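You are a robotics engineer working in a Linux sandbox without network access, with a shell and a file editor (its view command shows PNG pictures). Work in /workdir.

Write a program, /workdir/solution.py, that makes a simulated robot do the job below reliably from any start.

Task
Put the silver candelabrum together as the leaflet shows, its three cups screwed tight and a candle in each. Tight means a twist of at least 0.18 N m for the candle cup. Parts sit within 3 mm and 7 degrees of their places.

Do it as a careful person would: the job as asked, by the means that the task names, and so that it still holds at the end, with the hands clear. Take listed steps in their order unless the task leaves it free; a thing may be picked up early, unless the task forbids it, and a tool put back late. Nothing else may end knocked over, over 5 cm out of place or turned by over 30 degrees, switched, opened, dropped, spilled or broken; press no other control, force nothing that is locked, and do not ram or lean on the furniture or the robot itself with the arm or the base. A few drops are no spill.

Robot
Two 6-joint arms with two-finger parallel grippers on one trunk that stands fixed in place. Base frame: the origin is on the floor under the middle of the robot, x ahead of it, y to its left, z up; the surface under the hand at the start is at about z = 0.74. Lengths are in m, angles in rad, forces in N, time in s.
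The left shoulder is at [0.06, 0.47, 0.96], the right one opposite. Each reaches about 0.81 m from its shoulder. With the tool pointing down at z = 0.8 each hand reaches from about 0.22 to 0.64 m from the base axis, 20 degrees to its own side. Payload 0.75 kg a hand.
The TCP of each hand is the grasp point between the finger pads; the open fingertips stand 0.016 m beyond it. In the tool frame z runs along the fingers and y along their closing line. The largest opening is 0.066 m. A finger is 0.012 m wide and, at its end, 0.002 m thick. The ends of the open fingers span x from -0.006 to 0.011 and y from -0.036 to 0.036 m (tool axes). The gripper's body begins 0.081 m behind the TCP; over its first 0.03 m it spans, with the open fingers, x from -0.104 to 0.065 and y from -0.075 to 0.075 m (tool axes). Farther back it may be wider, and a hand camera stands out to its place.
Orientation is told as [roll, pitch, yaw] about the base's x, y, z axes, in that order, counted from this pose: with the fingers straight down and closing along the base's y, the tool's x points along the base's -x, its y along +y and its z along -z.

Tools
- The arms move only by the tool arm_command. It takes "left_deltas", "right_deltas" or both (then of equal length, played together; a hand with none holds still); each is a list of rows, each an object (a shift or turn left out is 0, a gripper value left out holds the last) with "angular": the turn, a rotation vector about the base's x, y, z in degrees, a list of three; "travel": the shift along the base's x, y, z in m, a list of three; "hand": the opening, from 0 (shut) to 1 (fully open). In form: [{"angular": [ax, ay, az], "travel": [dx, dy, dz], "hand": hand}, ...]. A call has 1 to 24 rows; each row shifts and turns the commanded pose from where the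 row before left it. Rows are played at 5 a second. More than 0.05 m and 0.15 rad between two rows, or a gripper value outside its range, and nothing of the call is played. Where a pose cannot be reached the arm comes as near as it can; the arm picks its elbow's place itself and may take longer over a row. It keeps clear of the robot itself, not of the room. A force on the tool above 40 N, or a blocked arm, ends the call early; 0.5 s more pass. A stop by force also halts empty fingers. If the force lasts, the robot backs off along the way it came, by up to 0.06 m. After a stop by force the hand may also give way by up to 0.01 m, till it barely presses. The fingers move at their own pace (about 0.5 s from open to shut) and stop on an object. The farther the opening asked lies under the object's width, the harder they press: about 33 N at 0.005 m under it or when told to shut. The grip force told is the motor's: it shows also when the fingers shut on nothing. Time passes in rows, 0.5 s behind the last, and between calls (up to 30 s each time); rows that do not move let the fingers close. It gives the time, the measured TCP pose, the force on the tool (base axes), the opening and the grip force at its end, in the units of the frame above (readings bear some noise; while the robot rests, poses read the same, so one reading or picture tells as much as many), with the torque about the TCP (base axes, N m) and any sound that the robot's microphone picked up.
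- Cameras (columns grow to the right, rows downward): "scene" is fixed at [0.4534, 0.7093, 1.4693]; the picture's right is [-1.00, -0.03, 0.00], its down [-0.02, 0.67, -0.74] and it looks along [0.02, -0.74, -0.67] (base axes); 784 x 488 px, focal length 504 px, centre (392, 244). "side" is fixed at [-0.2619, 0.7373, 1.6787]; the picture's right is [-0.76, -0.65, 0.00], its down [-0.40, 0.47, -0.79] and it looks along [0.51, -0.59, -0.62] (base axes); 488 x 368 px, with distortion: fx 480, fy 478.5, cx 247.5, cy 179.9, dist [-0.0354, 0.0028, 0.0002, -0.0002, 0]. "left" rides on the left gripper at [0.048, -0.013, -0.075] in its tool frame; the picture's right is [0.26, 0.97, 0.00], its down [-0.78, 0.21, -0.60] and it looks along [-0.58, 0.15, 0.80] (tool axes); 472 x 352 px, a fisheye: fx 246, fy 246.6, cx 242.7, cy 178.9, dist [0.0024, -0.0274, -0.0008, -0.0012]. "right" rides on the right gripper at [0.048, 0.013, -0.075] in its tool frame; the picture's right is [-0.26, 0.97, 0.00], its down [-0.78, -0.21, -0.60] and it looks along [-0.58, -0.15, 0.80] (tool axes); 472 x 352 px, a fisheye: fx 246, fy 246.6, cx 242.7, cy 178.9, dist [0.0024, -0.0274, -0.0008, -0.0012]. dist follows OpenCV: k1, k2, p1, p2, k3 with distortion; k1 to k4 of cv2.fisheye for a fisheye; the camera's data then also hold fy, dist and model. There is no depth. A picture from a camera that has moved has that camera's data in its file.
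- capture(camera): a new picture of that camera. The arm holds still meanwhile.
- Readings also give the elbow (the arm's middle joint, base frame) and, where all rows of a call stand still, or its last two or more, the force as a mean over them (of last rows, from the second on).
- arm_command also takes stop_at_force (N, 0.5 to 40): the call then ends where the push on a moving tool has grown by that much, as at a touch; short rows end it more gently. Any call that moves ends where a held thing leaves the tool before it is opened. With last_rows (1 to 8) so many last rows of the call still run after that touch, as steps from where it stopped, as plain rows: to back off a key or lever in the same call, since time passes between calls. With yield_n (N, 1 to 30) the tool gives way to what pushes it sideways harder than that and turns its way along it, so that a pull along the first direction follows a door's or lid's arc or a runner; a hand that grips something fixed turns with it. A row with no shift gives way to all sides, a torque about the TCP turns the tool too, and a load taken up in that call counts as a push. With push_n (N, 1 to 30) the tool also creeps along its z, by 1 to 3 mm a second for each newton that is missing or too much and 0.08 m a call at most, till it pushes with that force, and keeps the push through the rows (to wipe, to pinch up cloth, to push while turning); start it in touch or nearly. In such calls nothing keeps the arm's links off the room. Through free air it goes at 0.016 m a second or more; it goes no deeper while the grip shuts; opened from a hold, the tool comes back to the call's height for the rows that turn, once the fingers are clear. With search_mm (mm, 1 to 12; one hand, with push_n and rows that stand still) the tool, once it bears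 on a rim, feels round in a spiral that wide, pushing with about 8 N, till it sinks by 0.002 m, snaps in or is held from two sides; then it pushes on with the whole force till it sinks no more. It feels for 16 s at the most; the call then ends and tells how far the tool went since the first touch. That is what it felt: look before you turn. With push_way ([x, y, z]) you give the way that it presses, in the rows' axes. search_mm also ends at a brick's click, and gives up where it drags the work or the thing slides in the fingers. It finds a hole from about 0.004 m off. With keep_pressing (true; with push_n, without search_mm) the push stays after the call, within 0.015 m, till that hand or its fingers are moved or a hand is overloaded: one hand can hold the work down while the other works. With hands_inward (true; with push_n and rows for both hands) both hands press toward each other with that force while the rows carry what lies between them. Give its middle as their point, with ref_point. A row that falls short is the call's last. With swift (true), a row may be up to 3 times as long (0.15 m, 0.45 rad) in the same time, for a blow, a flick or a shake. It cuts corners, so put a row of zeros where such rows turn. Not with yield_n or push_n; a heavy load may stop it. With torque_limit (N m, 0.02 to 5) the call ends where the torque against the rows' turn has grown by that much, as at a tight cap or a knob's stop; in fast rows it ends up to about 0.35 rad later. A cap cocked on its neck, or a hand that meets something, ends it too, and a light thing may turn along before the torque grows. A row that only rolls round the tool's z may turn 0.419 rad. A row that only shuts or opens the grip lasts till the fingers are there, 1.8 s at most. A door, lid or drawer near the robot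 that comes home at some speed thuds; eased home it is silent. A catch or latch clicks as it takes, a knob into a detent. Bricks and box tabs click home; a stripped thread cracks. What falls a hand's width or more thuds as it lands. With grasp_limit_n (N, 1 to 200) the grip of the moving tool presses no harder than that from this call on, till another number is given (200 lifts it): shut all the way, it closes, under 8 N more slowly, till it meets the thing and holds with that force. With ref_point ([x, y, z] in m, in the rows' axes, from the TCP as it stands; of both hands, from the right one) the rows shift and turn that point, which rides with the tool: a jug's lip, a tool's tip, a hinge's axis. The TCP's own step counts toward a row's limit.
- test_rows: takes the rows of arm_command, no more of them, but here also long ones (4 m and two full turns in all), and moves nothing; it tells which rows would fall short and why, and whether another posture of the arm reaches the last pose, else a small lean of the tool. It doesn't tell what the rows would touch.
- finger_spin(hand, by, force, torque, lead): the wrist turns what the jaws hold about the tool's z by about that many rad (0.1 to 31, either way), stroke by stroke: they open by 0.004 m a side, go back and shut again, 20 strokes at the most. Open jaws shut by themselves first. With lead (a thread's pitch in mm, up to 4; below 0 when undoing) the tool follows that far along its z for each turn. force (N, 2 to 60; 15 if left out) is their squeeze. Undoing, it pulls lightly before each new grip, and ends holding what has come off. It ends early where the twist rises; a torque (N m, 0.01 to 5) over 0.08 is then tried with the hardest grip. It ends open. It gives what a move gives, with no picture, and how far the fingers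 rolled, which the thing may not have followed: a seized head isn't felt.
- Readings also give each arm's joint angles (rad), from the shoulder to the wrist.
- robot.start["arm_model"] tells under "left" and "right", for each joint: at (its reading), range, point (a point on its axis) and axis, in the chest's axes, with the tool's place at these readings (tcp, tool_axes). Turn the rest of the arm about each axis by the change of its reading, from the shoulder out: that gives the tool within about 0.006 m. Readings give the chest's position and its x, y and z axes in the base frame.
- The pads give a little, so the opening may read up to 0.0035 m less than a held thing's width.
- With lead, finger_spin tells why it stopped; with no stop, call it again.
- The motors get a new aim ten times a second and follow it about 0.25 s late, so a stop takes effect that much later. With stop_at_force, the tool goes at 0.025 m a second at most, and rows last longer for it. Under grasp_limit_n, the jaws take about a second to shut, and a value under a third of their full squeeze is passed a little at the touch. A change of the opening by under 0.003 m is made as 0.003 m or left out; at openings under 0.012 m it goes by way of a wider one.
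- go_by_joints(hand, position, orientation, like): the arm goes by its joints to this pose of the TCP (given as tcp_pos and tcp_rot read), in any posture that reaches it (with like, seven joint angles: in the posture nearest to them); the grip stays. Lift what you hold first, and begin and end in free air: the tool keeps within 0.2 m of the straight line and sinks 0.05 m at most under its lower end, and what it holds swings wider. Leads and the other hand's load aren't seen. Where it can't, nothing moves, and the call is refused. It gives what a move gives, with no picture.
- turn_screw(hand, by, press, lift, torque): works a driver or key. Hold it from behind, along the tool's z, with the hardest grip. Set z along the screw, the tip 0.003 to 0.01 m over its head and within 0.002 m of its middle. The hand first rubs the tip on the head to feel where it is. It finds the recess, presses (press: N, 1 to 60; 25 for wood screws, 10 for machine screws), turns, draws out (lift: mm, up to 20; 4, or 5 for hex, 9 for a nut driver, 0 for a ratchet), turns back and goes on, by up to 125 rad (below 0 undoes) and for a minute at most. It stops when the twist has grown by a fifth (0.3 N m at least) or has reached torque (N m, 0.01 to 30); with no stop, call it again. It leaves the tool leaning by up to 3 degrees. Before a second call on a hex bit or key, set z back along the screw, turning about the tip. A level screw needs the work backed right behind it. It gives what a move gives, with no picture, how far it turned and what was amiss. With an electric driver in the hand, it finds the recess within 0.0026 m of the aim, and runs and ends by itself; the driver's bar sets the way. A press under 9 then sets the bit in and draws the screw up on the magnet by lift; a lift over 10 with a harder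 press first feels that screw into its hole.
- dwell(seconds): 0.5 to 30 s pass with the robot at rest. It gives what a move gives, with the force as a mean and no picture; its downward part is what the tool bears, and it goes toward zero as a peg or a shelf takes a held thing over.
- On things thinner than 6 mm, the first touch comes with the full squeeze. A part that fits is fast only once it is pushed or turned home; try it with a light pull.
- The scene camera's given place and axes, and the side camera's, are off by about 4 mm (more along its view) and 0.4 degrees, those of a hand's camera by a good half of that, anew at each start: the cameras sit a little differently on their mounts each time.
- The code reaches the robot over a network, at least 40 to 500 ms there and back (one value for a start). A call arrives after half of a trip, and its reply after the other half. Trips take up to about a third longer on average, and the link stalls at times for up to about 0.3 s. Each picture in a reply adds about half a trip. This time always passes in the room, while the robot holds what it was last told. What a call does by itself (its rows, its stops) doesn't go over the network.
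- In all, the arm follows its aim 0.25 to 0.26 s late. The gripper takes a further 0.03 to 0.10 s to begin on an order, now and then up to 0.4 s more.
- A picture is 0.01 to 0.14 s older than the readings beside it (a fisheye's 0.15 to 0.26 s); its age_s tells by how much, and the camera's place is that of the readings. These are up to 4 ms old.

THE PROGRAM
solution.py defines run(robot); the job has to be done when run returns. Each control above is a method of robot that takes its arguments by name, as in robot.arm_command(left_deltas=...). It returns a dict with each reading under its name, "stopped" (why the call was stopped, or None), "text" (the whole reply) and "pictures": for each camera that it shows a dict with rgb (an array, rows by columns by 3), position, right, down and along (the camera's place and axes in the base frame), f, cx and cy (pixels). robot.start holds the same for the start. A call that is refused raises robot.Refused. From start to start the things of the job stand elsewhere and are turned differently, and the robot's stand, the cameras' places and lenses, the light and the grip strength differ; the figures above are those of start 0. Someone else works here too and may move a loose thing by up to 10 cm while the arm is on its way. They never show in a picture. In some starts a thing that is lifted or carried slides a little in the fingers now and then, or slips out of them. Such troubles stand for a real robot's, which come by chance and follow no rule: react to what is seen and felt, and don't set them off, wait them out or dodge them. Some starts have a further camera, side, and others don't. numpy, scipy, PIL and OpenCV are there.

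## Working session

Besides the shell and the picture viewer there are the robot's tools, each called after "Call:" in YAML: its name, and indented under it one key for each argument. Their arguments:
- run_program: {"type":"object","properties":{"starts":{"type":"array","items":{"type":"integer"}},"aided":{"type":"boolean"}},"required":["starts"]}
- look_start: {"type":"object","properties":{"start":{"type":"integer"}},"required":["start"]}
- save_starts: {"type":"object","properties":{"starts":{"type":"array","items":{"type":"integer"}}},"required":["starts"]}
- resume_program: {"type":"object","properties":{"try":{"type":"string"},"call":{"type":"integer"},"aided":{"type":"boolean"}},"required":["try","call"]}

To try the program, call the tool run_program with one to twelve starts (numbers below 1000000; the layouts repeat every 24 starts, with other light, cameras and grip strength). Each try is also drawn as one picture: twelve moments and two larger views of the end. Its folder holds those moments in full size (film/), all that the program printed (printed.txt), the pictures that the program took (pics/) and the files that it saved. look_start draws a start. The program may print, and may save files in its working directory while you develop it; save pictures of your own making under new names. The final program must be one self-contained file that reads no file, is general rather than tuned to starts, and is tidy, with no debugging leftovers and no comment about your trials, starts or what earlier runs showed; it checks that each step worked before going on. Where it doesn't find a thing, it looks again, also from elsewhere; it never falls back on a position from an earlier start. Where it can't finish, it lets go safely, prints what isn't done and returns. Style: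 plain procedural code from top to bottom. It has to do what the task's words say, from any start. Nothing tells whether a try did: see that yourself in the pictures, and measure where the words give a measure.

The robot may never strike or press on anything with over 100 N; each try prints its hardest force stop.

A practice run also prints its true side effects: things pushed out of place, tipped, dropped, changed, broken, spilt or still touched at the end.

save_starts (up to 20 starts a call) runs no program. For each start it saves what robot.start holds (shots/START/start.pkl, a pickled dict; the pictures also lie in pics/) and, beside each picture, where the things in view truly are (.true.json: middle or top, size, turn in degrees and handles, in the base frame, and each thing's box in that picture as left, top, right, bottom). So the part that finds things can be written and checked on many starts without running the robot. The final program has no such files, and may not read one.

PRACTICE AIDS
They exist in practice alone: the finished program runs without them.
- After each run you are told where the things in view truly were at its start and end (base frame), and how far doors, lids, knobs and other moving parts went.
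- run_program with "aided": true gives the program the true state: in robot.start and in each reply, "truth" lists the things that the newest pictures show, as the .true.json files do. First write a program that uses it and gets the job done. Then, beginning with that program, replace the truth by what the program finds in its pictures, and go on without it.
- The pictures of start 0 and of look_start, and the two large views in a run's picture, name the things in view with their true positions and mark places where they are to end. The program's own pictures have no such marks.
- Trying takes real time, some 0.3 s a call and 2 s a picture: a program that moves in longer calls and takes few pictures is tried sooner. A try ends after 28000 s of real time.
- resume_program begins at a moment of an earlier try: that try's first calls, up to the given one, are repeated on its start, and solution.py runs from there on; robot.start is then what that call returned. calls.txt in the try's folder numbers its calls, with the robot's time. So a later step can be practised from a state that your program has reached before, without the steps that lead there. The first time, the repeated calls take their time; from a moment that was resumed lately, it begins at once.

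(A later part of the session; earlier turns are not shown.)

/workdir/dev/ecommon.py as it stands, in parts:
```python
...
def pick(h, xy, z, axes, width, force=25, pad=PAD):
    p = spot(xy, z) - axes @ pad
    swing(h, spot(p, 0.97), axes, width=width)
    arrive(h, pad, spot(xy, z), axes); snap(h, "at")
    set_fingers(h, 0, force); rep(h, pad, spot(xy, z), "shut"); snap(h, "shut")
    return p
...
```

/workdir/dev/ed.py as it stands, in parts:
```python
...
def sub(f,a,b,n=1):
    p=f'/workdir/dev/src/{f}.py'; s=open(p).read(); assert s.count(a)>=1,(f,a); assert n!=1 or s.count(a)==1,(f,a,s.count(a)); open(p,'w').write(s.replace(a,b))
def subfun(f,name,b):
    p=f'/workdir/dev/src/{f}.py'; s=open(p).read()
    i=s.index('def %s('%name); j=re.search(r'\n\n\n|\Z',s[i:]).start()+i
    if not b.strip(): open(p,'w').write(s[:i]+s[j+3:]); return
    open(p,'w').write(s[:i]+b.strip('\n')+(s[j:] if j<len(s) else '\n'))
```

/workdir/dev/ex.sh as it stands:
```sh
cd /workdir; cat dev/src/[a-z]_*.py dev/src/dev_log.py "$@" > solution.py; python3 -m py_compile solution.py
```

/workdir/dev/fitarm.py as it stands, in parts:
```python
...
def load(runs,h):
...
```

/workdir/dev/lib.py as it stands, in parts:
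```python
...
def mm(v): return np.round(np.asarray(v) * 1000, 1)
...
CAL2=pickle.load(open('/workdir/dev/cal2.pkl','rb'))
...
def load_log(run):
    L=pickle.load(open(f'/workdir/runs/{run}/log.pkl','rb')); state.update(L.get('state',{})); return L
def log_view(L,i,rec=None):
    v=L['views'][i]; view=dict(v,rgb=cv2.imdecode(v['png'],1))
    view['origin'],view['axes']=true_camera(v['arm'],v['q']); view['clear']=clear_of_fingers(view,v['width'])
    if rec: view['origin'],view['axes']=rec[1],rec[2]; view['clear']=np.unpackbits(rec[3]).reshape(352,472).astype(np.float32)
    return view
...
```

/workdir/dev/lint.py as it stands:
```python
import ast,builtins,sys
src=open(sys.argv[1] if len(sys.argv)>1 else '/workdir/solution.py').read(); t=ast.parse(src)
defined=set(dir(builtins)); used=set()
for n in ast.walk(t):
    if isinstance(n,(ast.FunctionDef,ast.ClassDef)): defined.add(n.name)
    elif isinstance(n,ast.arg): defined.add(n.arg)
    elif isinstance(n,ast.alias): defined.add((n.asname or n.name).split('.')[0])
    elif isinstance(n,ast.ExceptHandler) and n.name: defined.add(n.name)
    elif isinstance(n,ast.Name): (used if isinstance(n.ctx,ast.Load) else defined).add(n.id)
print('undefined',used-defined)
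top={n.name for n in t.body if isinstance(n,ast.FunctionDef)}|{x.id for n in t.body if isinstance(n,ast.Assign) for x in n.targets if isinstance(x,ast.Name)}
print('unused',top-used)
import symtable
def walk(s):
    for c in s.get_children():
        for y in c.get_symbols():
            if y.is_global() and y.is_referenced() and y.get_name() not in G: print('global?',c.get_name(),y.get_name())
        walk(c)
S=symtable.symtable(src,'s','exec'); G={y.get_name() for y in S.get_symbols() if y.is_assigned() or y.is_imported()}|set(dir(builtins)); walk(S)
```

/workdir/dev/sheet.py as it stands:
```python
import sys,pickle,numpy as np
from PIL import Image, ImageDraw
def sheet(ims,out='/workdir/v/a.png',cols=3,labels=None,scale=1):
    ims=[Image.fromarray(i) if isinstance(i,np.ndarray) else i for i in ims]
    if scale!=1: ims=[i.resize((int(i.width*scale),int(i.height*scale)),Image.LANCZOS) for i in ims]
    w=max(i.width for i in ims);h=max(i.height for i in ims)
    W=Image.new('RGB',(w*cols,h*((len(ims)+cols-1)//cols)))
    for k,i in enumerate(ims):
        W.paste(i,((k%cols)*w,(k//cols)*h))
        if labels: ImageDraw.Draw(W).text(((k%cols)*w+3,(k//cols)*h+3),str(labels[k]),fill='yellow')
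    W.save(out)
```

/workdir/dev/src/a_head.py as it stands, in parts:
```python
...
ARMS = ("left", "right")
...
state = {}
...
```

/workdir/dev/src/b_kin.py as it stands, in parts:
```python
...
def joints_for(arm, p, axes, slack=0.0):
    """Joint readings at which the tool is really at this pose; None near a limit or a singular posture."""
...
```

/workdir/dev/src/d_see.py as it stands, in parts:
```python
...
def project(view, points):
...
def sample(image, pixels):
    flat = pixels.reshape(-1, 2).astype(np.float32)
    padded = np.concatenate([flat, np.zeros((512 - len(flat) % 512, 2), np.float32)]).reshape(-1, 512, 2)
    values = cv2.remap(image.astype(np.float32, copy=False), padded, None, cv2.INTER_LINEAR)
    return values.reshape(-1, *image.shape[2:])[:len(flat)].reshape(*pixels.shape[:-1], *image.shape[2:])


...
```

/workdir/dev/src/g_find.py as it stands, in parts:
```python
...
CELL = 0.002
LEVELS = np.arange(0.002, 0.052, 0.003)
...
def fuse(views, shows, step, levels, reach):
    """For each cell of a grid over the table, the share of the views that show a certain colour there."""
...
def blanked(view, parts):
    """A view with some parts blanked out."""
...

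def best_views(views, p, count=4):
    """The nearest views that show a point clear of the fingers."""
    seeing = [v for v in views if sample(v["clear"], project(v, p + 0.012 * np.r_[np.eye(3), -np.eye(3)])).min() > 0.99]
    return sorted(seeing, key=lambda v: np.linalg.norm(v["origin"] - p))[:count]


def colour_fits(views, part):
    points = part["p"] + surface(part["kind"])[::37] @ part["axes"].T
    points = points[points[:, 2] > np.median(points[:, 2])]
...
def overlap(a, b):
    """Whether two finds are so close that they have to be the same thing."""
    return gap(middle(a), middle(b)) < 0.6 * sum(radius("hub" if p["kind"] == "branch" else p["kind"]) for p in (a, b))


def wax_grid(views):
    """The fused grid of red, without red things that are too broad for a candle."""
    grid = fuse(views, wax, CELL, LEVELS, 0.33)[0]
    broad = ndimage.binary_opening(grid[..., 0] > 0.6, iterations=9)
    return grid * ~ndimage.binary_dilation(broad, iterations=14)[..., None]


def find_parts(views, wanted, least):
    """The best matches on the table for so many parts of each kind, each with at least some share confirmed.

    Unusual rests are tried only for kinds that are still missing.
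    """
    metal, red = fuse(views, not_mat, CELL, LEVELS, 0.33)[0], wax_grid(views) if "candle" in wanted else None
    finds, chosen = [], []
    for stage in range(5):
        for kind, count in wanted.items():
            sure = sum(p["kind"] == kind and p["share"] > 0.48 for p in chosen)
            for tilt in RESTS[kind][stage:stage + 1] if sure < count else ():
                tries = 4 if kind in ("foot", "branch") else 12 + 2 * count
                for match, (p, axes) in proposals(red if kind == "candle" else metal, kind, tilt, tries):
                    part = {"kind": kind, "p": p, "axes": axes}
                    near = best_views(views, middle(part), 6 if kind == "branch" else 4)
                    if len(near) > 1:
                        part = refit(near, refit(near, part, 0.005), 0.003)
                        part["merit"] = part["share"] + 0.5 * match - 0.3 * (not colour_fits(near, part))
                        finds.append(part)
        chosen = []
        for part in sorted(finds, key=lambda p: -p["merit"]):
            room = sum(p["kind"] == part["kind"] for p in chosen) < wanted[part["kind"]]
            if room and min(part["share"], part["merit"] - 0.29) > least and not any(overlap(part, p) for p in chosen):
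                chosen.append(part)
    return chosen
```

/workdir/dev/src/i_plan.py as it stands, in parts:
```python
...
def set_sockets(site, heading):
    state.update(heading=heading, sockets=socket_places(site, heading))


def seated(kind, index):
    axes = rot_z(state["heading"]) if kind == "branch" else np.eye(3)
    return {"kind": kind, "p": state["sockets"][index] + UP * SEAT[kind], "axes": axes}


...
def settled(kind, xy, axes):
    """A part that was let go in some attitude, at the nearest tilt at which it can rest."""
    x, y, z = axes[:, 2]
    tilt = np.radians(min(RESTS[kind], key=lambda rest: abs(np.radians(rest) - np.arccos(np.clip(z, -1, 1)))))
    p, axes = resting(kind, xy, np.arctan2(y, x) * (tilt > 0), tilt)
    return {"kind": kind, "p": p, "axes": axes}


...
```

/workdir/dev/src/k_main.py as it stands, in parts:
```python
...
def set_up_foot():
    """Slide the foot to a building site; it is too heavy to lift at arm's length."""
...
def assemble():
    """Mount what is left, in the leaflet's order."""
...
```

```bash
cd /workdir; cat dev/src/c_move.py dev/src/dev_log.py dev/t6.py dev/e22.py dev/lim.py dev/ed.py
```

```text
# ---------------------------------------------------------------- moving

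STICTION = np.array([0.0028, 0.016, 0.007, 0.0022, 0.004, 0.0033])
OPEN = 0.066


def read_pose(arm):
    reply = state["reply"]
    return np.array(reply[arm + "_tcp_pos"]), Rotation.from_euler("xyz", reply[arm + "_tcp_rot"]).as_matrix() @ DOWN


def read_joints(arm):
    """The mean of the joint readings and of what the pose reading implies."""
    sign = np.array([-1, 1, 1, -1, 1, -1]) if arm == "left" else 1
    read = np.delete(state["reply"][arm + "_joint angles"], 2) * sign
    implied = inverse(arm, *read_pose(arm))
    return read if implied is None or np.abs(implied - read).max() > 0.012 else (read + implied) / 2


def tool(arm):
    return true_pose(arm, read_joints(arm))


def opening(arm):
    return state["reply"][arm + "_grip_width"]


def droop(arm, q):
    """How far each joint comes to rest beyond its aim under the arm's weight."""
    elbow, wrist, axes = links(arm, q)
    out = np.array([np.cos(q[0]), np.sin(q[0]), 0.0])
    mass = wrist + 0.11 * axes[:, 2]
    load = 9.81 * np.array([0, (mass - SHOULDER[arm]) @ out, (mass - elbow) @ out, 0, 0, 0])
    return load * np.array([0, 0.0046, 0.0012, 0, 0, 0])


def rows_along(arm, aims):
    poses = [state["aim"][arm]] + [forward(arm, q) for q in aims]
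    return [{"travel": (b[0] - a[0]).tolist(), "angular": np.degrees(turn_between(a[1], b[1])).tolist()}
            for a, b in zip(poses, poses[1:])]


def command(arm, rows, **options):
    """Play rows and keep track of the commanded pose. Returns False at a torque limit; any other stop is an error."""
    for first in range(0, len(rows), 24):
        batch = rows[first:first + 24]
        reply = state["reply"] = state["robot"].arm_command(**{arm + "_deltas": batch}, **options)
        if reply["stopped"] or any("out of reach" in key for key in reply):
            note(arm, len(batch), options, reply["stopped"], [reply[k] for k in reply if "out of reach" in k])  # dev
            state["aim"][arm] = read_pose(arm)
            if "torque_limit" in options and "torque" in (reply["stopped"] or ""):
                return False
            raise RuntimeError(reply["stopped"] or "a pose was out of reach")
        p, axes = state["aim"][arm]
        for row in batch:
            p = p + np.array(row.get("travel", (0, 0, 0)))
            axes = turn(np.radians(row.get("angular", (0, 0, 0)))) @ axes
        state["aim"][arm] = p, axes
    return True


def follow(arm, path, width=None, rest=0, learn=True):
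    """Go through these joint readings, aiming ahead of each joint by the pull it needs to move that way."""
    ahead, back = state["pull"][arm]
    way, travelled, aims = np.zeros(6), np.zeros(6), []
    for q, step in zip(path, np.diff([read_joints(arm)] + list(path), axis=0)):
        fresh = (np.abs(step) > 1e-4) & (np.sign(step) != way)
        way = np.where(fresh, np.sign(step), way)
        travelled = np.where(fresh, 0, travelled) + step
        aims.append(q - droop(arm, q) + (ahead + back) / 2 + way * (ahead - back) / 2)
    rows = []
    for row in rows_along(arm, aims):
        parts = int(max(np.linalg.norm(row["travel"]) / 0.0495, np.linalg.norm(row["angular"]) / 8.5)) + 1
        rows += [{key: [v / parts for v in row[key]] for key in row} for _ in range(parts)]
    rows += [{} for _ in range(rest)]
    if width is not None:
        rows[0]["hand"] = min(width / OPEN, 1.0)
    command(arm, rows)
    if learn:
        short = 0.6 * np.clip(path[-1] - read_joints(arm), -0.012, 0.012)
        ahead += short * (travelled > 0.0015)
        back += short * (travelled < -0.0015)


def eased(count):
    """Fractions of a move that start and end gently."""
    speed = np.minimum(np.minimum(np.arange(count) + 0.6, count - np.arange(count) - 0.4), 2.0)
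    return np.cumsum(speed) / speed.sum()


def joint_line(arm, start, goal, pace=0.036):
    count = 1
    while True:
        path = [start + (goal - start) * f for f in eased(count)]
        poses = [forward(arm, q) for q in [start] + path]
        excess = max(max(np.linalg.norm(b[0] - a[0]) / pace, np.linalg.norm(turn_between(a[1], b[1])) / (3.3 * pace))
                     for a, b in zip(poses, poses[1:]))
        if excess <= 1:
            return path
        count = max(count + 1, int(count * excess * 0.8))


def straight_line(arm, start, goal, pace=0.02):
    """Joint readings along a straight line between two true poses; None if the arm can't follow it."""
    shift, spin = goal[0] - start[0], turn_between(start[1], goal[1])
    count = int(max(np.linalg.norm(shift) / pace, np.linalg.norm(spin) / 0.08)) + 2
    path = [joints_for(arm, start[0] + f * shift, turn(f * spin) @ start[1], 0.04) for f in eased(count)]
    if any(q is None for q in path) or np.abs(np.diff(path, axis=0)).max() > 0.5:
        return None
    return path


def glide(arm, p, axes, pace=0.02, **options):
    path = straight_line(arm, tool(arm), (p, axes), pace)
    if path is not None:
        follow(arm, path, **options)
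    return path is not None


def carried(arm, point, q=None):
    """Where a point given in the tool's axes is."""
    p, axes = true_pose(arm, read_joints(arm) if q is None else q)
    return p + axes @ point


def trimmed(arm, q, point, target):
    """Bring a point of the tool over a target, mostly with the wrist, whose joints stick the least."""
    weight = np.array([0.12, 0.0, 0.04, 1.0, 1.0, 0.0])
    here = carried(arm, point, q)
    slope = np.array([carried(arm, point, q + 1e-4 * step) - here for step in np.diag(weight)]).T[:2] / 1e-4
    step = slope.T @ np.linalg.solve(slope @ slope.T + 1e-4 * np.eye(2), (target - here)[:2])
    return q + weight * np.clip(step, -0.05, 0.05)


def plumb(arm, point, target):
    """Joint readings that put a point of the tool on a target nearly straight above or below it."""
    p, axes = tool(arm)
    q = joints_for(arm, p + UP * (target - p - axes @ point)[2], axes, 0.06)
    return read_joints(arm) if q is None else trimmed(arm, q, point, target)


def ease_to(arm, point, target, pace=0.004, **options):
    follow(arm, joint_line(arm, read_joints(arm), plumb(arm, point, target), pace), **options)


def line_up(arm, point, target, tolerance=0.0004):
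    for _ in range(4):
        if gap(carried(arm, point), target) < tolerance:
            break
        follow(arm, [trimmed(arm, read_joints(arm), point, target)])


def feel_in(arm, point, mouth, sink):
    """Lower a held part's opening past a mouth; where it rests on the rim, circle lightly until it drops in."""
    pressed = plumb(arm, point, mouth - UP * (sink + 0.0045))
    follow(arm, joint_line(arm, read_joints(arm), pressed, 0.002), learn=False)
    for size in (0.0, 0.0016, 0.0027, 0.0038):
        if size:
            angles = np.arange(14) * np.pi / 6
            ring = mouth + size * np.stack([np.cos(angles), np.sin(angles), 0 * angles], 1)
            follow(arm, [trimmed(arm, pressed, point, p) for p in ring] + [pressed], learn=False)
        note("   feel", size, mm(carried(arm, point) - mouth))  # dev
        if carried(arm, point)[2] < mouth[2] - sink:
            return True
    return False


def come_down(arm, point, target, axes, tolerance):
    """Bring a point of the tool down onto a target, ever more slowly."""
    for above, pace in ((0.025, 0.015), (0.01, 0.005)):
        if carried(arm, point)[2] > target[2] + above + 0.004:
            glide(arm, target + UP * above - axes @ point, axes, pace)
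    for _ in range(3):
        ease_to(arm, point, target)
        if abs(carried(arm, point)[2] - target[2]) < 0.0015:
            break
    line_up(arm, point, target, tolerance)
    note("   down", mm(carried(arm, point) - target))  # dev


def roll(arm, angle, pace=0.41, **options):
    count = int(abs(angle) / pace) + 1
    row = {"angular": np.degrees(state["aim"][arm][1][:, 2] * angle / count).tolist()}
    return command(arm, [row] * count, **options)


def set_fingers(arm, width, force=None):
    options = {} if force is None else {"grasp_limit_n": force}
    command(arm, [{"hand": min(width / OPEN, 1.0)}, {}], **options)
    return opening(arm)


def take_over(arm):
    """Give the arm an absolute aim, since the commanded pose can't be read."""
    q = read_joints(arm)
    p, axes = forward(arm, q - droop(arm, q))
    angles = Rotation.from_matrix(axes @ DOWN).as_euler("xyz")
    state["reply"] = state["robot"].go_by_joints(hand=arm, position=p.tolist(), orientation=angles.tolist(),
                                                 like=state["reply"][arm + "_joint angles"])
    state["aim"][arm] = p, axes


import pickle, time, sys, traceback, copy
np.set_printoptions(precision=4, suppress=True, linewidth=200)
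LOG = {"views": [], "fits": [], "ckpt": {}, "calls": 0}
OUT = open("out.txt", "w")
def note(*a): print("%6.1f %4d" % (state["reply"].get("t", 0), LOG["calls"]), *a, file=OUT, flush=True)
def mm(v): return np.round(np.asarray(v) * 1000, 1)
def logged(view):
    view["id"] = len(LOG["views"])
    LOG["views"].append(dict({k: view[k] for k in ("arm", "q", "lens")}, width=opening(view["arm"]), call=LOG["calls"], png=cv2.imencode(".png", view["rgb"].astype(np.uint8))[1]))
    return view
def keep(views, kind, start, pose, share, count):
    LOG["fits"].append(dict(views=[(v["id"], v["origin"], v["axes"], np.packbits(v["clear"] > 0.5)) for v in views], kind=kind, start=start, pose=pose, share=share, count=count,
                            who=[f.name for f in traceback.extract_stack()[-3:-1]], call=LOG["calls"]))
def checkpoint():
    LOG["ckpt"][LOG["calls"]] = copy.deepcopy({k: v for k, v in state.items() if k not in ("robot", "reply", "room", "floor", "tops")})
    note("CKPT", "cpu %.0f" % time.process_time())
def dump():
    LOG["state"] = {k: v for k, v in state.items() if k not in ("robot", "reply")}
    pickle.dump(LOG, open("log.pkl", "wb"))
class Counted:
    def __init__(self, robot): self.robot, self.start, self.Refused = robot, robot.start, robot.Refused
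    def __getattr__(self, name):
        def call(**kw):
            LOG["calls"] += 1
            return getattr(self.robot, name)(**kw)
        return call
def restore(robot, folder, call):
    old = pickle.load(open("/workdir/runs/%s/log.pkl" % folder, "rb"))
    state.update(old["state"]); state.update(old["ckpt"][call]); state.update(robot=robot, reply=robot.start); LOG["calls"] = call
real_run = main = run
def run(robot):
    try: main(Counted(robot))
    except BaseException: note(traceback.format_exc()); print("CRASH")
    note("END", state.get("done") and len(state["done"]), state.get("tight"), "cpu %.0f" % time.process_time()); dump()
exec(open('/workdir/dev/lib.py').read())
import time,copy
def d(pick): return '%s%s:%.1f'%(pick['arm'][0],''.join(map(str,pick['grip'][0])),pick['total']) if pick['total']<np.inf else 'NONE'
def move_part(part,plan):
    print('   relay',part['kind'],part['p'][:2].round(2),d(plan),plan['rest'][0][:2].round(2)); part.update(settled(part['kind'],*plan['rest']))
def slide_foot(plan):
    print('   slide',d(plan),np.degrees(np.arccos(-plan['axes'][2,2])).round(),joints_for(plan['arm'],plan['p'],plan['axes']).round(2),joints_for(plan['arm'],*plan['end']).round(2)); state['foot']['p']=state['sockets'][0]
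def mount(part,index,plan):
    print('  ',part['kind'],index,part['p'][:2].round(2),d(plan),end='' if index<2 else '\n')
    if part['kind']=='branch': g=plan['goal']; set_sockets(state['sockets'][0],np.arctan2(g[1,0],g[0,0])); print(' heading',np.degrees(state['heading']).round())
    state['loose']=[p for p in state['loose'] if p is not part]; state['done'].append((part['kind'],index)); state['tight'].add(index)
def retighten(i): pass
def dry(P):
    t=time.time(); state.update(foot=[p for p in P if p['kind']=='foot'][0],loose=[p for p in P if p['kind']!='foot'],done=[],tight=set(),checked=False)
    print('foot',state['foot']['p'][:2].round(3))
    try:
        set_up_foot()
        if not FOOT_ONLY: assemble()
    except RuntimeError as e: print('FAIL',e)
    print('   %.0fs'%(time.time()-t))
FOOT_ONLY='f' in sys.argv
if __name__=='__main__':
  R=pickle.load(open('dev/found.pkl','rb')); M=pickle.load(open('dev/maps.pkl','rb'))
  for s in [int(a) for a in sys.argv[1:] if a.isdigit()] or (0,2,6,9,13,17):
    state['error']={h:CAL2[s,h].copy() for h in ARMS}; state['room'],state['floor']=M[s]; print('START',s,end=' '); dry(copy.deepcopy(R[s]))
def main(robot):
    restore(robot, "024_start37", 906)
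    state.pop("checked")
    look_at_branch("right")
    run_on(robot)
def run_on(robot):
    for _ in range(3):
        try:
            if _: make_safe(); look_around()
            if not state["done"]: set_up_foot()
            assemble()
            for arm in ARMS: park(arm)
            return
        except RuntimeError: note("MISHAP", traceback.format_exc())
plain_note = note
def note(*a):
    plain_note(*a)
    if a[0] == "MISHAP":
        LOG["mishaps"] = LOG.get("mishaps", 0) + 1
        if LOG["mishaps"] > LIMIT: raise KeyboardInterrupt
LIMIT = 4
import re
def sub(f,a,b,n=1):
    p=f'/workdir/dev/src/{f}.py'; s=open(p).read(); assert s.count(a)>=1,(f,a); assert n!=1 or s.count(a)==1,(f,a,s.count(a)); open(p,'w').write(s.replace(a,b))
def subfun(f,name,b):
    p=f'/workdir/dev/src/{f}.py'; s=open(p).read()
    i=s.index('def %s('%name); j=re.search(r'\n\n\n|\Z',s[i:]).start()+i
    if not b.strip(): open(p,'w').write(s[:i]+s[j+3:]); return
    open(p,'w').write(s[:i]+b.strip('\n')+(s[j:] if j<len(s) else '\n'))
```

```bash
cd /workdir; cat > /tmp/p3.py <<'EOF'
exec(open('/workdir/dev/ed.py').read())
subfun('g_find','best_views','''
def best_views(views, p, count=4):
    """The nearest views that show a point clear of the fingers; if they are too few, also those that show it in part."""
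    probes = p + 0.012 * np.r_[np.eye(3), -np.eye(3)]
    hidden = [np.sum(sample(view["clear"], project(view, probes)) < 0.99) for view in views]
    ranks = sorted((n > 0, np.linalg.norm(view["origin"] - p), k) for k, (view, n) in enumerate(zip(views, hidden)) if n < 3)
    return [views[k] for _, _, k in ranks[:count]]
''')
subfun('g_find','wax_grid','')
sub('g_find','''    metal, red = fuse(views, not_mat, CELL, LEVELS, 0.33)[0], wax_grid(views) if "candle" in wanted else None
''','''    metal = fuse(views, not_mat, CELL, LEVELS, 0.33)[0]
    red = fuse(views, wax, CELL, LEVELS, 0.33)[0] if "candle" in wanted else None
''')
sub('g_find','''            if room and min(part["share"], part["merit"] - 0.29) > least and not any(overlap(part, p) for p in chosen):
''','''            shown = min(part["share"], part["merit"] - 0.29) - 0.17 * (part["kind"] == "candle")
            if room and shown > least and not any(overlap(part, p) for p in chosen):
''')
EOF
python /tmp/p3.py; cat > /tmp/v3.py <<'EOF'
exec(open('/workdir/dev/lib.py').read())
import time
L=load_log('029_start56')
V=[log_view(L,i) for i,v in enumerate(L['views']) if 785<v['call']<=845]
built=[state['foot']]+[seated(*p) for p in state['done']]
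B=[blanked(v,built) for v in V]
t=time.time()
for p in find_parts(B,{'candle':3,'nozzle':1},0.33): print(p['kind'],mm(p['p']),p['axes'][2,2].round(2),round(p['share'],2))
print(time.time()-t, state['done'][-4:])
EOF
python /tmp/v3.py; grep -h "found" runs/02[4-9]_*/out.txt | grep -o "('candle'[^)]*)" | awk -F, '{print $NF}' | tr -d ')' | sort -n | tr '\n' ' '; ls runs | tail -30
```

```text
candle [ 413.3 -145.3  739.9] 1.0 0.87
candle [597.2  82.2 740.3] 1.0 0.79
7.93179178237915 [('nozzle', 0), ('nozzle', 1), ('nozzle', 2), ('candle', 0)]
 0.41  0.45  0.45  0.6  0.67  0.68  0.69  0.7  0.71  0.71  0.71  0.71  0.72  0.72  0.72  0.72  0.72  0.72  0.72  0.72  0.72  0.73  0.73  0.74  0.74  0.74  0.74  0.74  0.74  0.74  0.74  0.74  0.75  0.75  0.75  0.75  0.75  0.75  0.75  0.75  0.76  0.76  0.76  0.76  0.76  0.76  0.77  0.77  0.77  0.77  0.77  0.77  0.77  0.77  0.78  0.78  0.78  0.78  0.78  0.78  0.78  0.78  0.78  0.78  0.78  0.78  0.78  0.79  0.79  0.79  0.79  0.79  0.79  0.79  0.79  0.79  0.79  0.79  0.79  0.79  0.79  0.79  0.79  0.79  0.79  0.8  0.8  0.8  0.8  0.8  0.8  0.8  0.8  0.8  0.8  0.8  0.8  0.8  0.8  0.8  0.8  0.81  0.81  0.81  0.81  0.81  0.81  0.81  0.81  0.81  0.81  0.81  0.81  0.81  0.81  0.81  0.81  0.81  0.81  0.82  0.82  0.82  0.82  0.82  0.83  0.83  0.83  0.83  0.83  0.83  0.83  0.83  0.83  0.83  0.83  0.83  0.83  0.83  0.83  0.83  0.83  0.84  0.84  0.84  0.84  0.84  0.84  0.85  0.85  0.85  0.85  0.86 015_start9
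016_start9
017_start9
018_start9
019_start0
019_start24
019_start33
019_start48
019_start9
020_start13
020_start2
021_start13
022_start2
023_start2
024_start26
024_start37
025_start30
025_start50
026_start49
026_start51
026_start52
026_start53
027_start52
028_start52
029_start55
029_start56
029_start58
029_start59
029_start60
029_start62
```

```bash
cd /workdir; cat > dev/t6.py <<'EOF'
exec(open('/workdir/dev/lib.py').read())
import time,copy
def d(pick): return '%s%s:%.1f'%(pick['arm'][0],''.join(map(str,pick['grip'][0])),pick['total']) if pick['total']<np.inf else 'NONE'
def note(*a):
    if a[0]=='site': print(*a)
def move_part(part,plan):
    state["tried"].append((part["p"], (plan['arm'], plan["grip"][0])))
    if 'end' in plan:
        p,axes=plan['end']; h=plan['held']; new=settled(part['kind'],p+axes@h['p'],axes@h['axes'])
        print('   SLIDE',part['kind'],part['p'][:2].round(2),d(plan),new['p'][:2].round(2),joints_for(plan['arm'],plan['p'],plan['axes']).round(2),'%.0fs'%(time.process_time()-T0)); part.update(new)
    else:
        print('   relay',part['kind'],part['p'][:2].round(2),d(plan),plan['rest'][0][:2].round(2),'%.0fs'%(time.process_time()-T0)); part.update(settled(part['kind'],*plan['rest']))
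def mount(part,index,plan):
    print(' ',part['kind'][:3]+str(index),d(plan),end='')
    if part['kind']=='branch': g=plan['goal']; set_sockets(state['sockets'][0],np.arctan2(g[1,0],g[0,0])); print(' heading',np.degrees(state['heading']).round(),end='')
    state['loose']=[p for p in state['loose'] if p is not part]; state['done'].append((part['kind'],index))
    if part['kind']=='cup': state['tight'].add(index)
def retighten(i): pass
def square_up(): pass
def dry(P):
    global T0
    T0=time.process_time(); state.update(foot=[p for p in P if p['kind']=='foot'][0],loose=[p for p in P if p['kind']!='foot'],done=[],tight=set(),tried=[])
    print('foot',state['foot']['p'][:2].round(3),len(P),end=' ')
    try:
        set_up_foot()
        if not FOOT_ONLY: assemble()
    except RuntimeError as e: print('FAIL',e)
    print('   %.0fs'%(time.process_time()-T0),flush=True)
FOOT_ONLY='f' in sys.argv
if __name__=='__main__':
  R=pickle.load(open('dev/found.pkl','rb')); M=pickle.load(open('dev/maps.pkl','rb'))
  for s in [a for a in sys.argv[1:] if a[0].isdigit()]:
    print('START',s,end=' ')
    if s.isdigit():
        s=int(s); state['error']={h:CAL2[s,h].copy() for h in ARMS}; state['room'],state['floor']=M[s]; dry(copy.deepcopy(R[s]))
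    else:
        L=load_log(s); c=L['ckpt'][min(L['ckpt'])] if L['ckpt'] else L['state']; state.pop('heading',None); dry(copy.deepcopy(c['loose']+[c['foot']]))
EOF
(python dev/t6.py 029_start55 029_start56 029_start58 > /tmp/a.txt 2>&1 &  python dev/t6.py 029_start59 029_start60 029_start62 > /tmp/b.txt 2>&1; wait); cat /tmp/a.txt /tmp/b.txt
```

```text
START 029_start55 foot [0.407 0.16 ] 18 site [360. -60. 740.] 119.99999999999999 right
   relay cup [0.43 0.  ] rfull20:3.1 [ 0.51 -0.36] 6s
   SLIDE foot [0.41 0.16] lrod5517:1.7 [ 0.36 -0.06] [-0.36  0.65  1.82 -1.26  1.04  2.35] 6s
   relay nozzle [ 0.39 -0.2 ] rfull20:1.8 [ 0.54 -0.46] 9s
   relay pan [ 0.3  -0.15] rfull0:3.1 [ 0.44 -0.32] 14s
   relay pan [ 0.46 -0.08] rfull0:3.8 [ 0.6  -0.38] 20s
   SLIDE branch [0.67 0.28] ltube130:4.5 [0.62 0.34] [-0.12  0.93  1.2  -0.57  0.66  1.06] 21s
   relay cup [ 0.53 -0.04] lfull35:4.4 [0.43 0.17] 28s
   relay candle [ 0.54 -0.1 ] rfull35:2.4 [ 0.48 -0.42] 35s
  col0 lfull35:0.9  ste0 lfull35:0.6  kno0 lfull35:1.4  bra0 lfaces-902090:6.7 heading -45.0  ris0 lfull35:1.3  pan0 rfull20:1.2  pan1 rfull0:1.0  pan2 rfull20:1.1  cup0 rfull0:2.9  cup1 rfull0:2.3  cup2 lfull0:2.3  noz0 rfull35:1.9  noz1 rfull0:1.1  noz2 rtips40:6.6  can0 rfull20:1.1  can1 rfull0:1.2  can2 rfull35:1.2   49s
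START 029_start56 foot [ 0.522 -0.035] 18 site [360. -70. 740.] 315.0 right
   relay riser [ 0.3  -0.04] rfull0:1.3 [ 0.52 -0.5 ] 7s
   relay pan [ 0.39 -0.08] rfull20:2.6 [ 0.47 -0.42] 14s
   SLIDE foot [ 0.52 -0.04] rrod550:1.6 [ 0.36 -0.07] [ 0.95  0.92  1.23 -1.18  0.79  1.83] 14s
   relay candle [ 0.41 -0.15] rfull35:1.8 [ 0.41 -0.26] 17s
   relay pan [0.34 0.05] rfull20:3.5 [ 0.58 -0.54] 22s
   relay cup [ 0.64 -0.22] rfull35:5.9 [0.34 0.1 ] 29s
  col0 lfull35:1.0  ste0 lfull35:0.6  kno0 lfull35:1.5  bra0 lfaces-902090:5.2 heading -45.0  ris0 rfull0:0.7  pan0 rfull0:1.5  pan1 rfull0:0.9  pan2 rfull20:1.1  cup0 rfull0:2.4  cup1 rfull0:2.3  cup2 lfull0:2.6  noz0 rfull20:1.4  noz1 rfull0:1.2  noz2 rfull35:2.0  can0 rfull20:1.1  can1 rfull0:1.0  can2 lfull35:1.8   46s
START 029_start58 foot [0.488 0.08 ] 18 site [360. -70. 740.] 315.0 right
   relay pan [ 0.42 -0.05] rfull20:2.4 [ 0.53 -0.48] 5s
   SLIDE foot [0.49 0.08] lrod5517:1.7 [ 0.36 -0.07] [-0.48  0.92  1.24 -1.06  1.1   2.01] 5s
   relay cup [ 0.32 -0.15] rfull0:3.8 [ 0.54 -0.39] 11s
   relay pan [ 0.4  -0.18] rfull35:3.2 [ 0.43 -0.48] 14s
   relay cup [ 0.53 -0.05] lfull45:4.9 [0.55 0.49] 23s
  col0 lfull35:1.1  ste0 lfull35:0.6  kno0 lfull35:1.4  bra0 lfaces-902090:7.2 heading -45.0  ris0 rfull45:4.2  pan0 rfull0:0.9  pan1 rfull20:1.4  pan2 rfull20:1.2  cup0 rfull0:2.9  cup1 rfull0:2.3  cup2 lfull0:2.4  noz0 rfull20:1.2  noz1 rfull0:1.2  noz2 rfull35:2.8  can0 rfull35:2.2  can1 rfull20:1.1  can2 rfull35:1.8   37s
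START 029_start59 foot [ 0.383 -0.04 ] 18 site [360. -80. 740.] 315.0 right
   SLIDE foot [ 0.38 -0.04] rrod457:1.4 [ 0.36 -0.08] [ 0.67  0.71  1.57  1.09  0.85 -1.94] 0s
   relay cup [ 0.35 -0.18] rfull0:3.5 [ 0.48 -0.4 ] 7s
   relay nozzle [ 0.42 -0.22] rfull20:2.0 [ 0.41 -0.29] 10s
   relay cup [ 0.59 -0.1 ] rfull20:4.7 [ 0.44 -0.56] 17s
   relay cup [ 0.52 -0.14] rfull20:3.9 [ 0.55 -0.56] 21s
  col0 lfull35:0.9  ste0 lfull35:1.0  kno0 lfull35:1.5  bra0 lfaces-902090:4.9 heading -30.0  ris0 lfull35:1.5  pan0 rfull35:1.5  pan1 rfull20:1.6  pan2 rfull0:0.9  cup0 rfull0:2.5  cup1 rfull0:2.4  cup2 rfull0:2.3  noz0 rfull20:1.2  noz1 rfull35:2.0  noz2 rfull0:1.0  can0 rfull35:1.9  can1 rfull35:1.5  can2 rfull0:0.9   35s
START 029_start60 foot [0.564 0.12 ] 18 site [ 380. -100.  740.] 135.0 right
   relay riser [ 0.46 -0.  ] rfull20:1.6 [ 0.54 -0.41] 6s
   relay cup [ 0.35 -0.1 ] rfull20:3.6 [ 0.57 -0.32] 13s
   relay nozzle [ 0.39 -0.03] rfull20:2.6 [ 0.48 -0.39] 18s
   SLIDE foot [0.56 0.12] lrod550:2.1 [ 0.38 -0.1 ] [-0.8   0.81  1.47  1.43  0.63 -1.94] 18s
   relay pan [ 0.47 -0.2 ] rfull20:3.2 [ 0.53 -0.25] 21s
   relay pan [ 0.3  -0.17] rfull0:3.9 [ 0.57 -0.46] 26s
   relay cup [ 0.27 -0.02] rfull20:6.0 [ 0.39 -0.38] 34s
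   relay cup [ 0.67 -0.13] rtips45:8.9 [ 0.39 -0.46] 40s
   relay candle [ 0.55 -0.02] rfull35:3.3 [ 0.5  -0.46] 49s
   relay nozzle [ 0.65 -0.04] rtips50:18.9 [ 0.4  -0.32] 52s
  col0 rfull35:0.8  ste0 lfull35:0.7  kno0 ltips35:9.3  bra0 lfaces-902090:5.2 heading -30.0  ris0 rfull0:1.0  pan0 rfull0:0.9  pan1 rfull20:1.2  pan2 rfull0:1.3  cup0 rfull0:2.9  cup1 rfull0:2.9  cup2 rfull0:2.4  noz0 rfull0:1.4  noz1 rfull0:1.5  noz2 lfull20:1.3  can0 rfull20:1.0  can1 rfull35:1.8  can2 rfull0:0.9   67s
START 029_start62 foot [0.541 0.071] 18 site [370. -70. 740.] 315.0 right
   relay cup [ 0.42 -0.08] rfull20:2.9 [ 0.49 -0.36] 8s
   relay pan [ 0.36 -0.  ] rfull20:2.6 [ 0.45 -0.28] 14s
   SLIDE foot [0.54 0.07] lrod5519:1.8 [ 0.37 -0.07] [-0.52  0.84  1.41 -1.38  0.63  1.92] 14s
   relay cup [0.35 0.08] rfull20:3.7 [ 0.55 -0.43] 20s
   relay pan [ 0.35 -0.17] rfull35:3.1 [ 0.36 -0.24] 27s
  col0 lfull35:1.1  ste0 lfull35:0.8  kno0 lfull35:1.5  bra0 lfaces-902090:6.6 heading -45.0  ris0 lfull35:1.7  pan0 rfull20:1.1  pan1 rfull0:0.9  pan2 rfull20:1.3  cup0 rfull0:2.4  cup1 rfull0:2.3  cup2 lfull0:3.0  noz0 rfull35:6.5  noz1 rfull45:1.6  noz2 lfull20:1.2  can0 rfull20:1.2  can1 rfull20:2.9  can2 lfull20:1.2   46s
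```

```bash
cd /workdir; sed -i "s/    print(' ',part\['kind'\]\[:3\]+str(index),d(plan),end='')/    if plan['total']>5.5: print(' ',part['kind'][:3]+str(index),d(plan),end='')/; s/^        print('   relay',part\['kind'\],part\['p'\]\[:2\].round(2),d(plan),plan\['rest'\]\[0\]\[:2\].round(2),'%.0fs'%(time.process_time()-T0))/        print(' >',part['kind'],d(plan),end='')/" dev/t6.py; (python dev/t6.py 024_start26 024_start37 025_start30 025_start50 0 9 > /tmp/a.txt 2>&1 &  python dev/t6.py 026_start49 026_start51 026_start52 026_start53 17 > /tmp/b.txt 2>&1; wait); cat /tmp/a.txt /tmp/b.txt
```

```text
START 024_start26 foot [0.548 0.001] 18 site [370. -80. 740.] 135.0 right
 > pan rfull0:2.2   SLIDE foot [0.55 0.  ] rrod551:2.4 [ 0.37 -0.08] [ 0.9   0.98  1.11 -1.21  0.55  1.62] 4s
 > riser rfull0:1.4 > nozzle rfull35:2.8 > cup rfull20:3.5 heading -45.0   30s
START 024_start37 foot [ 0.365 -0.096] 18 site [365.2 -95.5 740. ] 315.0 right
 > cup rfull20:3.1 > cup lfull35:9.3 heading -30.0   28s
START 025_start30 foot [0.445 0.084] 18 site [350. -70. 740.] 135.0 right
   SLIDE foot [0.44 0.08] lrod5517:1.5 [ 0.35 -0.07] [-0.5   0.81  1.48 -1.17  1.01  2.18] 0s
 > nozzle rfull20:2.5 > cup rtips45:9.8 > cup rfull35:4.4 heading 135.0   37s
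START 025_start50 foot [0.548 0.   ] 18 site [370. -80. 740.] 135.0 right
 > pan rfull0:2.3   SLIDE foot [0.55 0.  ] rrod551:2.4 [ 0.37 -0.08] [ 0.9   0.98  1.12 -1.21  0.55  1.61] 4s
 > riser rfull0:1.4 > nozzle rfull20:2.7 > cup rfull20:3.5 heading -45.0   31s
START 0 foot [ 0.461 -0.025] 18 site [370. -80. 740.] 135.0 right
 > pan rfull0:2.3   SLIDE foot [ 0.46 -0.03] rrod450:1.4 [ 0.37 -0.08] [ 1.06  0.84  1.3  -1.02  0.83  1.71] 4s
 > cup rfull20:3.6 > nozzle rfull35:2.9 > cup rfull35:6.4  bra0 lfaces-902090:8.8 heading -30.0   33s
START 9 foot [ 0.34  -0.166] 18 site [ 380. -100.  740.] 135.0 right
   SLIDE foot [ 0.34 -0.17] rrod459:1.7 [ 0.38 -0.1 ] [ 0.48  0.62  1.75  0.83  1.24 -2.38] 0s
 > nozzle rfull20:2.5 > nozzle rfull20:2.8 > cup lfull35:14.9 > cup lfull45:34.1 > cup rfull35:4.4  bra0 lfaces-902090:6.5 heading -30.0   43s
START 026_start49 foot [0.499 0.23 ] 18 site [340. -70. 740.] 135.0 right
 > riser lfull20:1.6 > pan rfull20:2.1 > pan rfull35:3.4 > branch lfaces-900-90:6.0   SLIDE foot [0.5  0.23] lrod5517:1.6 [ 0.34 -0.07] [-0.18  0.81  1.47 -1.    1.23  2.26] 19s
 > nozzle rfull0:2.6 > candle rfull20:2.0 > pan rfull20:3.0 > cup rfull0:4.6 > cup rtips50:11.3 heading -30.0   59s
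START 026_start51 foot [0.441 0.036] 18 site [400. -70. 740.] 119.99999999999999 right
 > nozzle rfull20:2.2   SLIDE foot [0.44 0.04] rrod556:1.6 [ 0.4  -0.07] [ 0.71  0.89  1.3   1.4   0.69 -1.79] 4s
 > nozzle rfull0:2.2 > cup rtips45:28.0  bra0 lfaces-90-20-90:10.4 heading 105.0   31s
START 026_start52 foot [0.56  0.032] 18 site [360. -80. 740.] 315.0 right
 > candle rfull20:1.4   SLIDE foot [0.56 0.03] lrod5519:2.4 [ 0.36 -0.08] [-0.54  0.96  1.15 -1.29  0.6   1.72] 3s
 > nozzle rfull0:2.5 > candle rfull20:1.8 > pan rfull35:3.6 > pan rfull20:3.5 > cup rfull35:5.6 > cup lfull35:6.7 heading -30.0   46s
START 026_start53 foot [0.49  0.045] 18 site [360. -80. 740.] 315.0 right
 > cup rfull20:3.2 > candle rfull20:1.9 > candle rfull45:2.0   SLIDE foot [0.49 0.04] lrod5523:1.7 [ 0.36 -0.08] [-0.97  0.76  1.58  1.66  0.53 -2.05] 12s
 > nozzle rfull20:2.5 > nozzle rfull20:2.9 > pan rfull35:3.2  bra0 lfaces-903590:7.6 heading -45.0  can2 rtips50:5.9   37s
START 17 foot [ 0.406 -0.216] 18 site [370. -90. 740.] 135.0 right
   SLIDE foot [ 0.41 -0.22] rrod459:1.5 [ 0.37 -0.09] [ 0.33  0.71  1.56  0.73  1.37 -2.3 ] 0s
 > nozzle rfull0:1.9 > cup rfull35:6.4 heading -30.0  noz1 rfull45:6.6   22s
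```

```bash
cd /workdir; bash dev/ex.sh dev/lim.py; python dev/lint.py; tail -3 /tmp/mon.txt; df -h /workdir | tail -1
```

```text
undefined set()
unused {'restore', 'real_run'}
03:05:11 797 3186 304/99 266/99 13/0 
03:05:32 788 3195 304/99 266/99 13/0 
03:05:52 358 3626 13/0 
/dev/vda        252G  4.2G   77G   6% /
```

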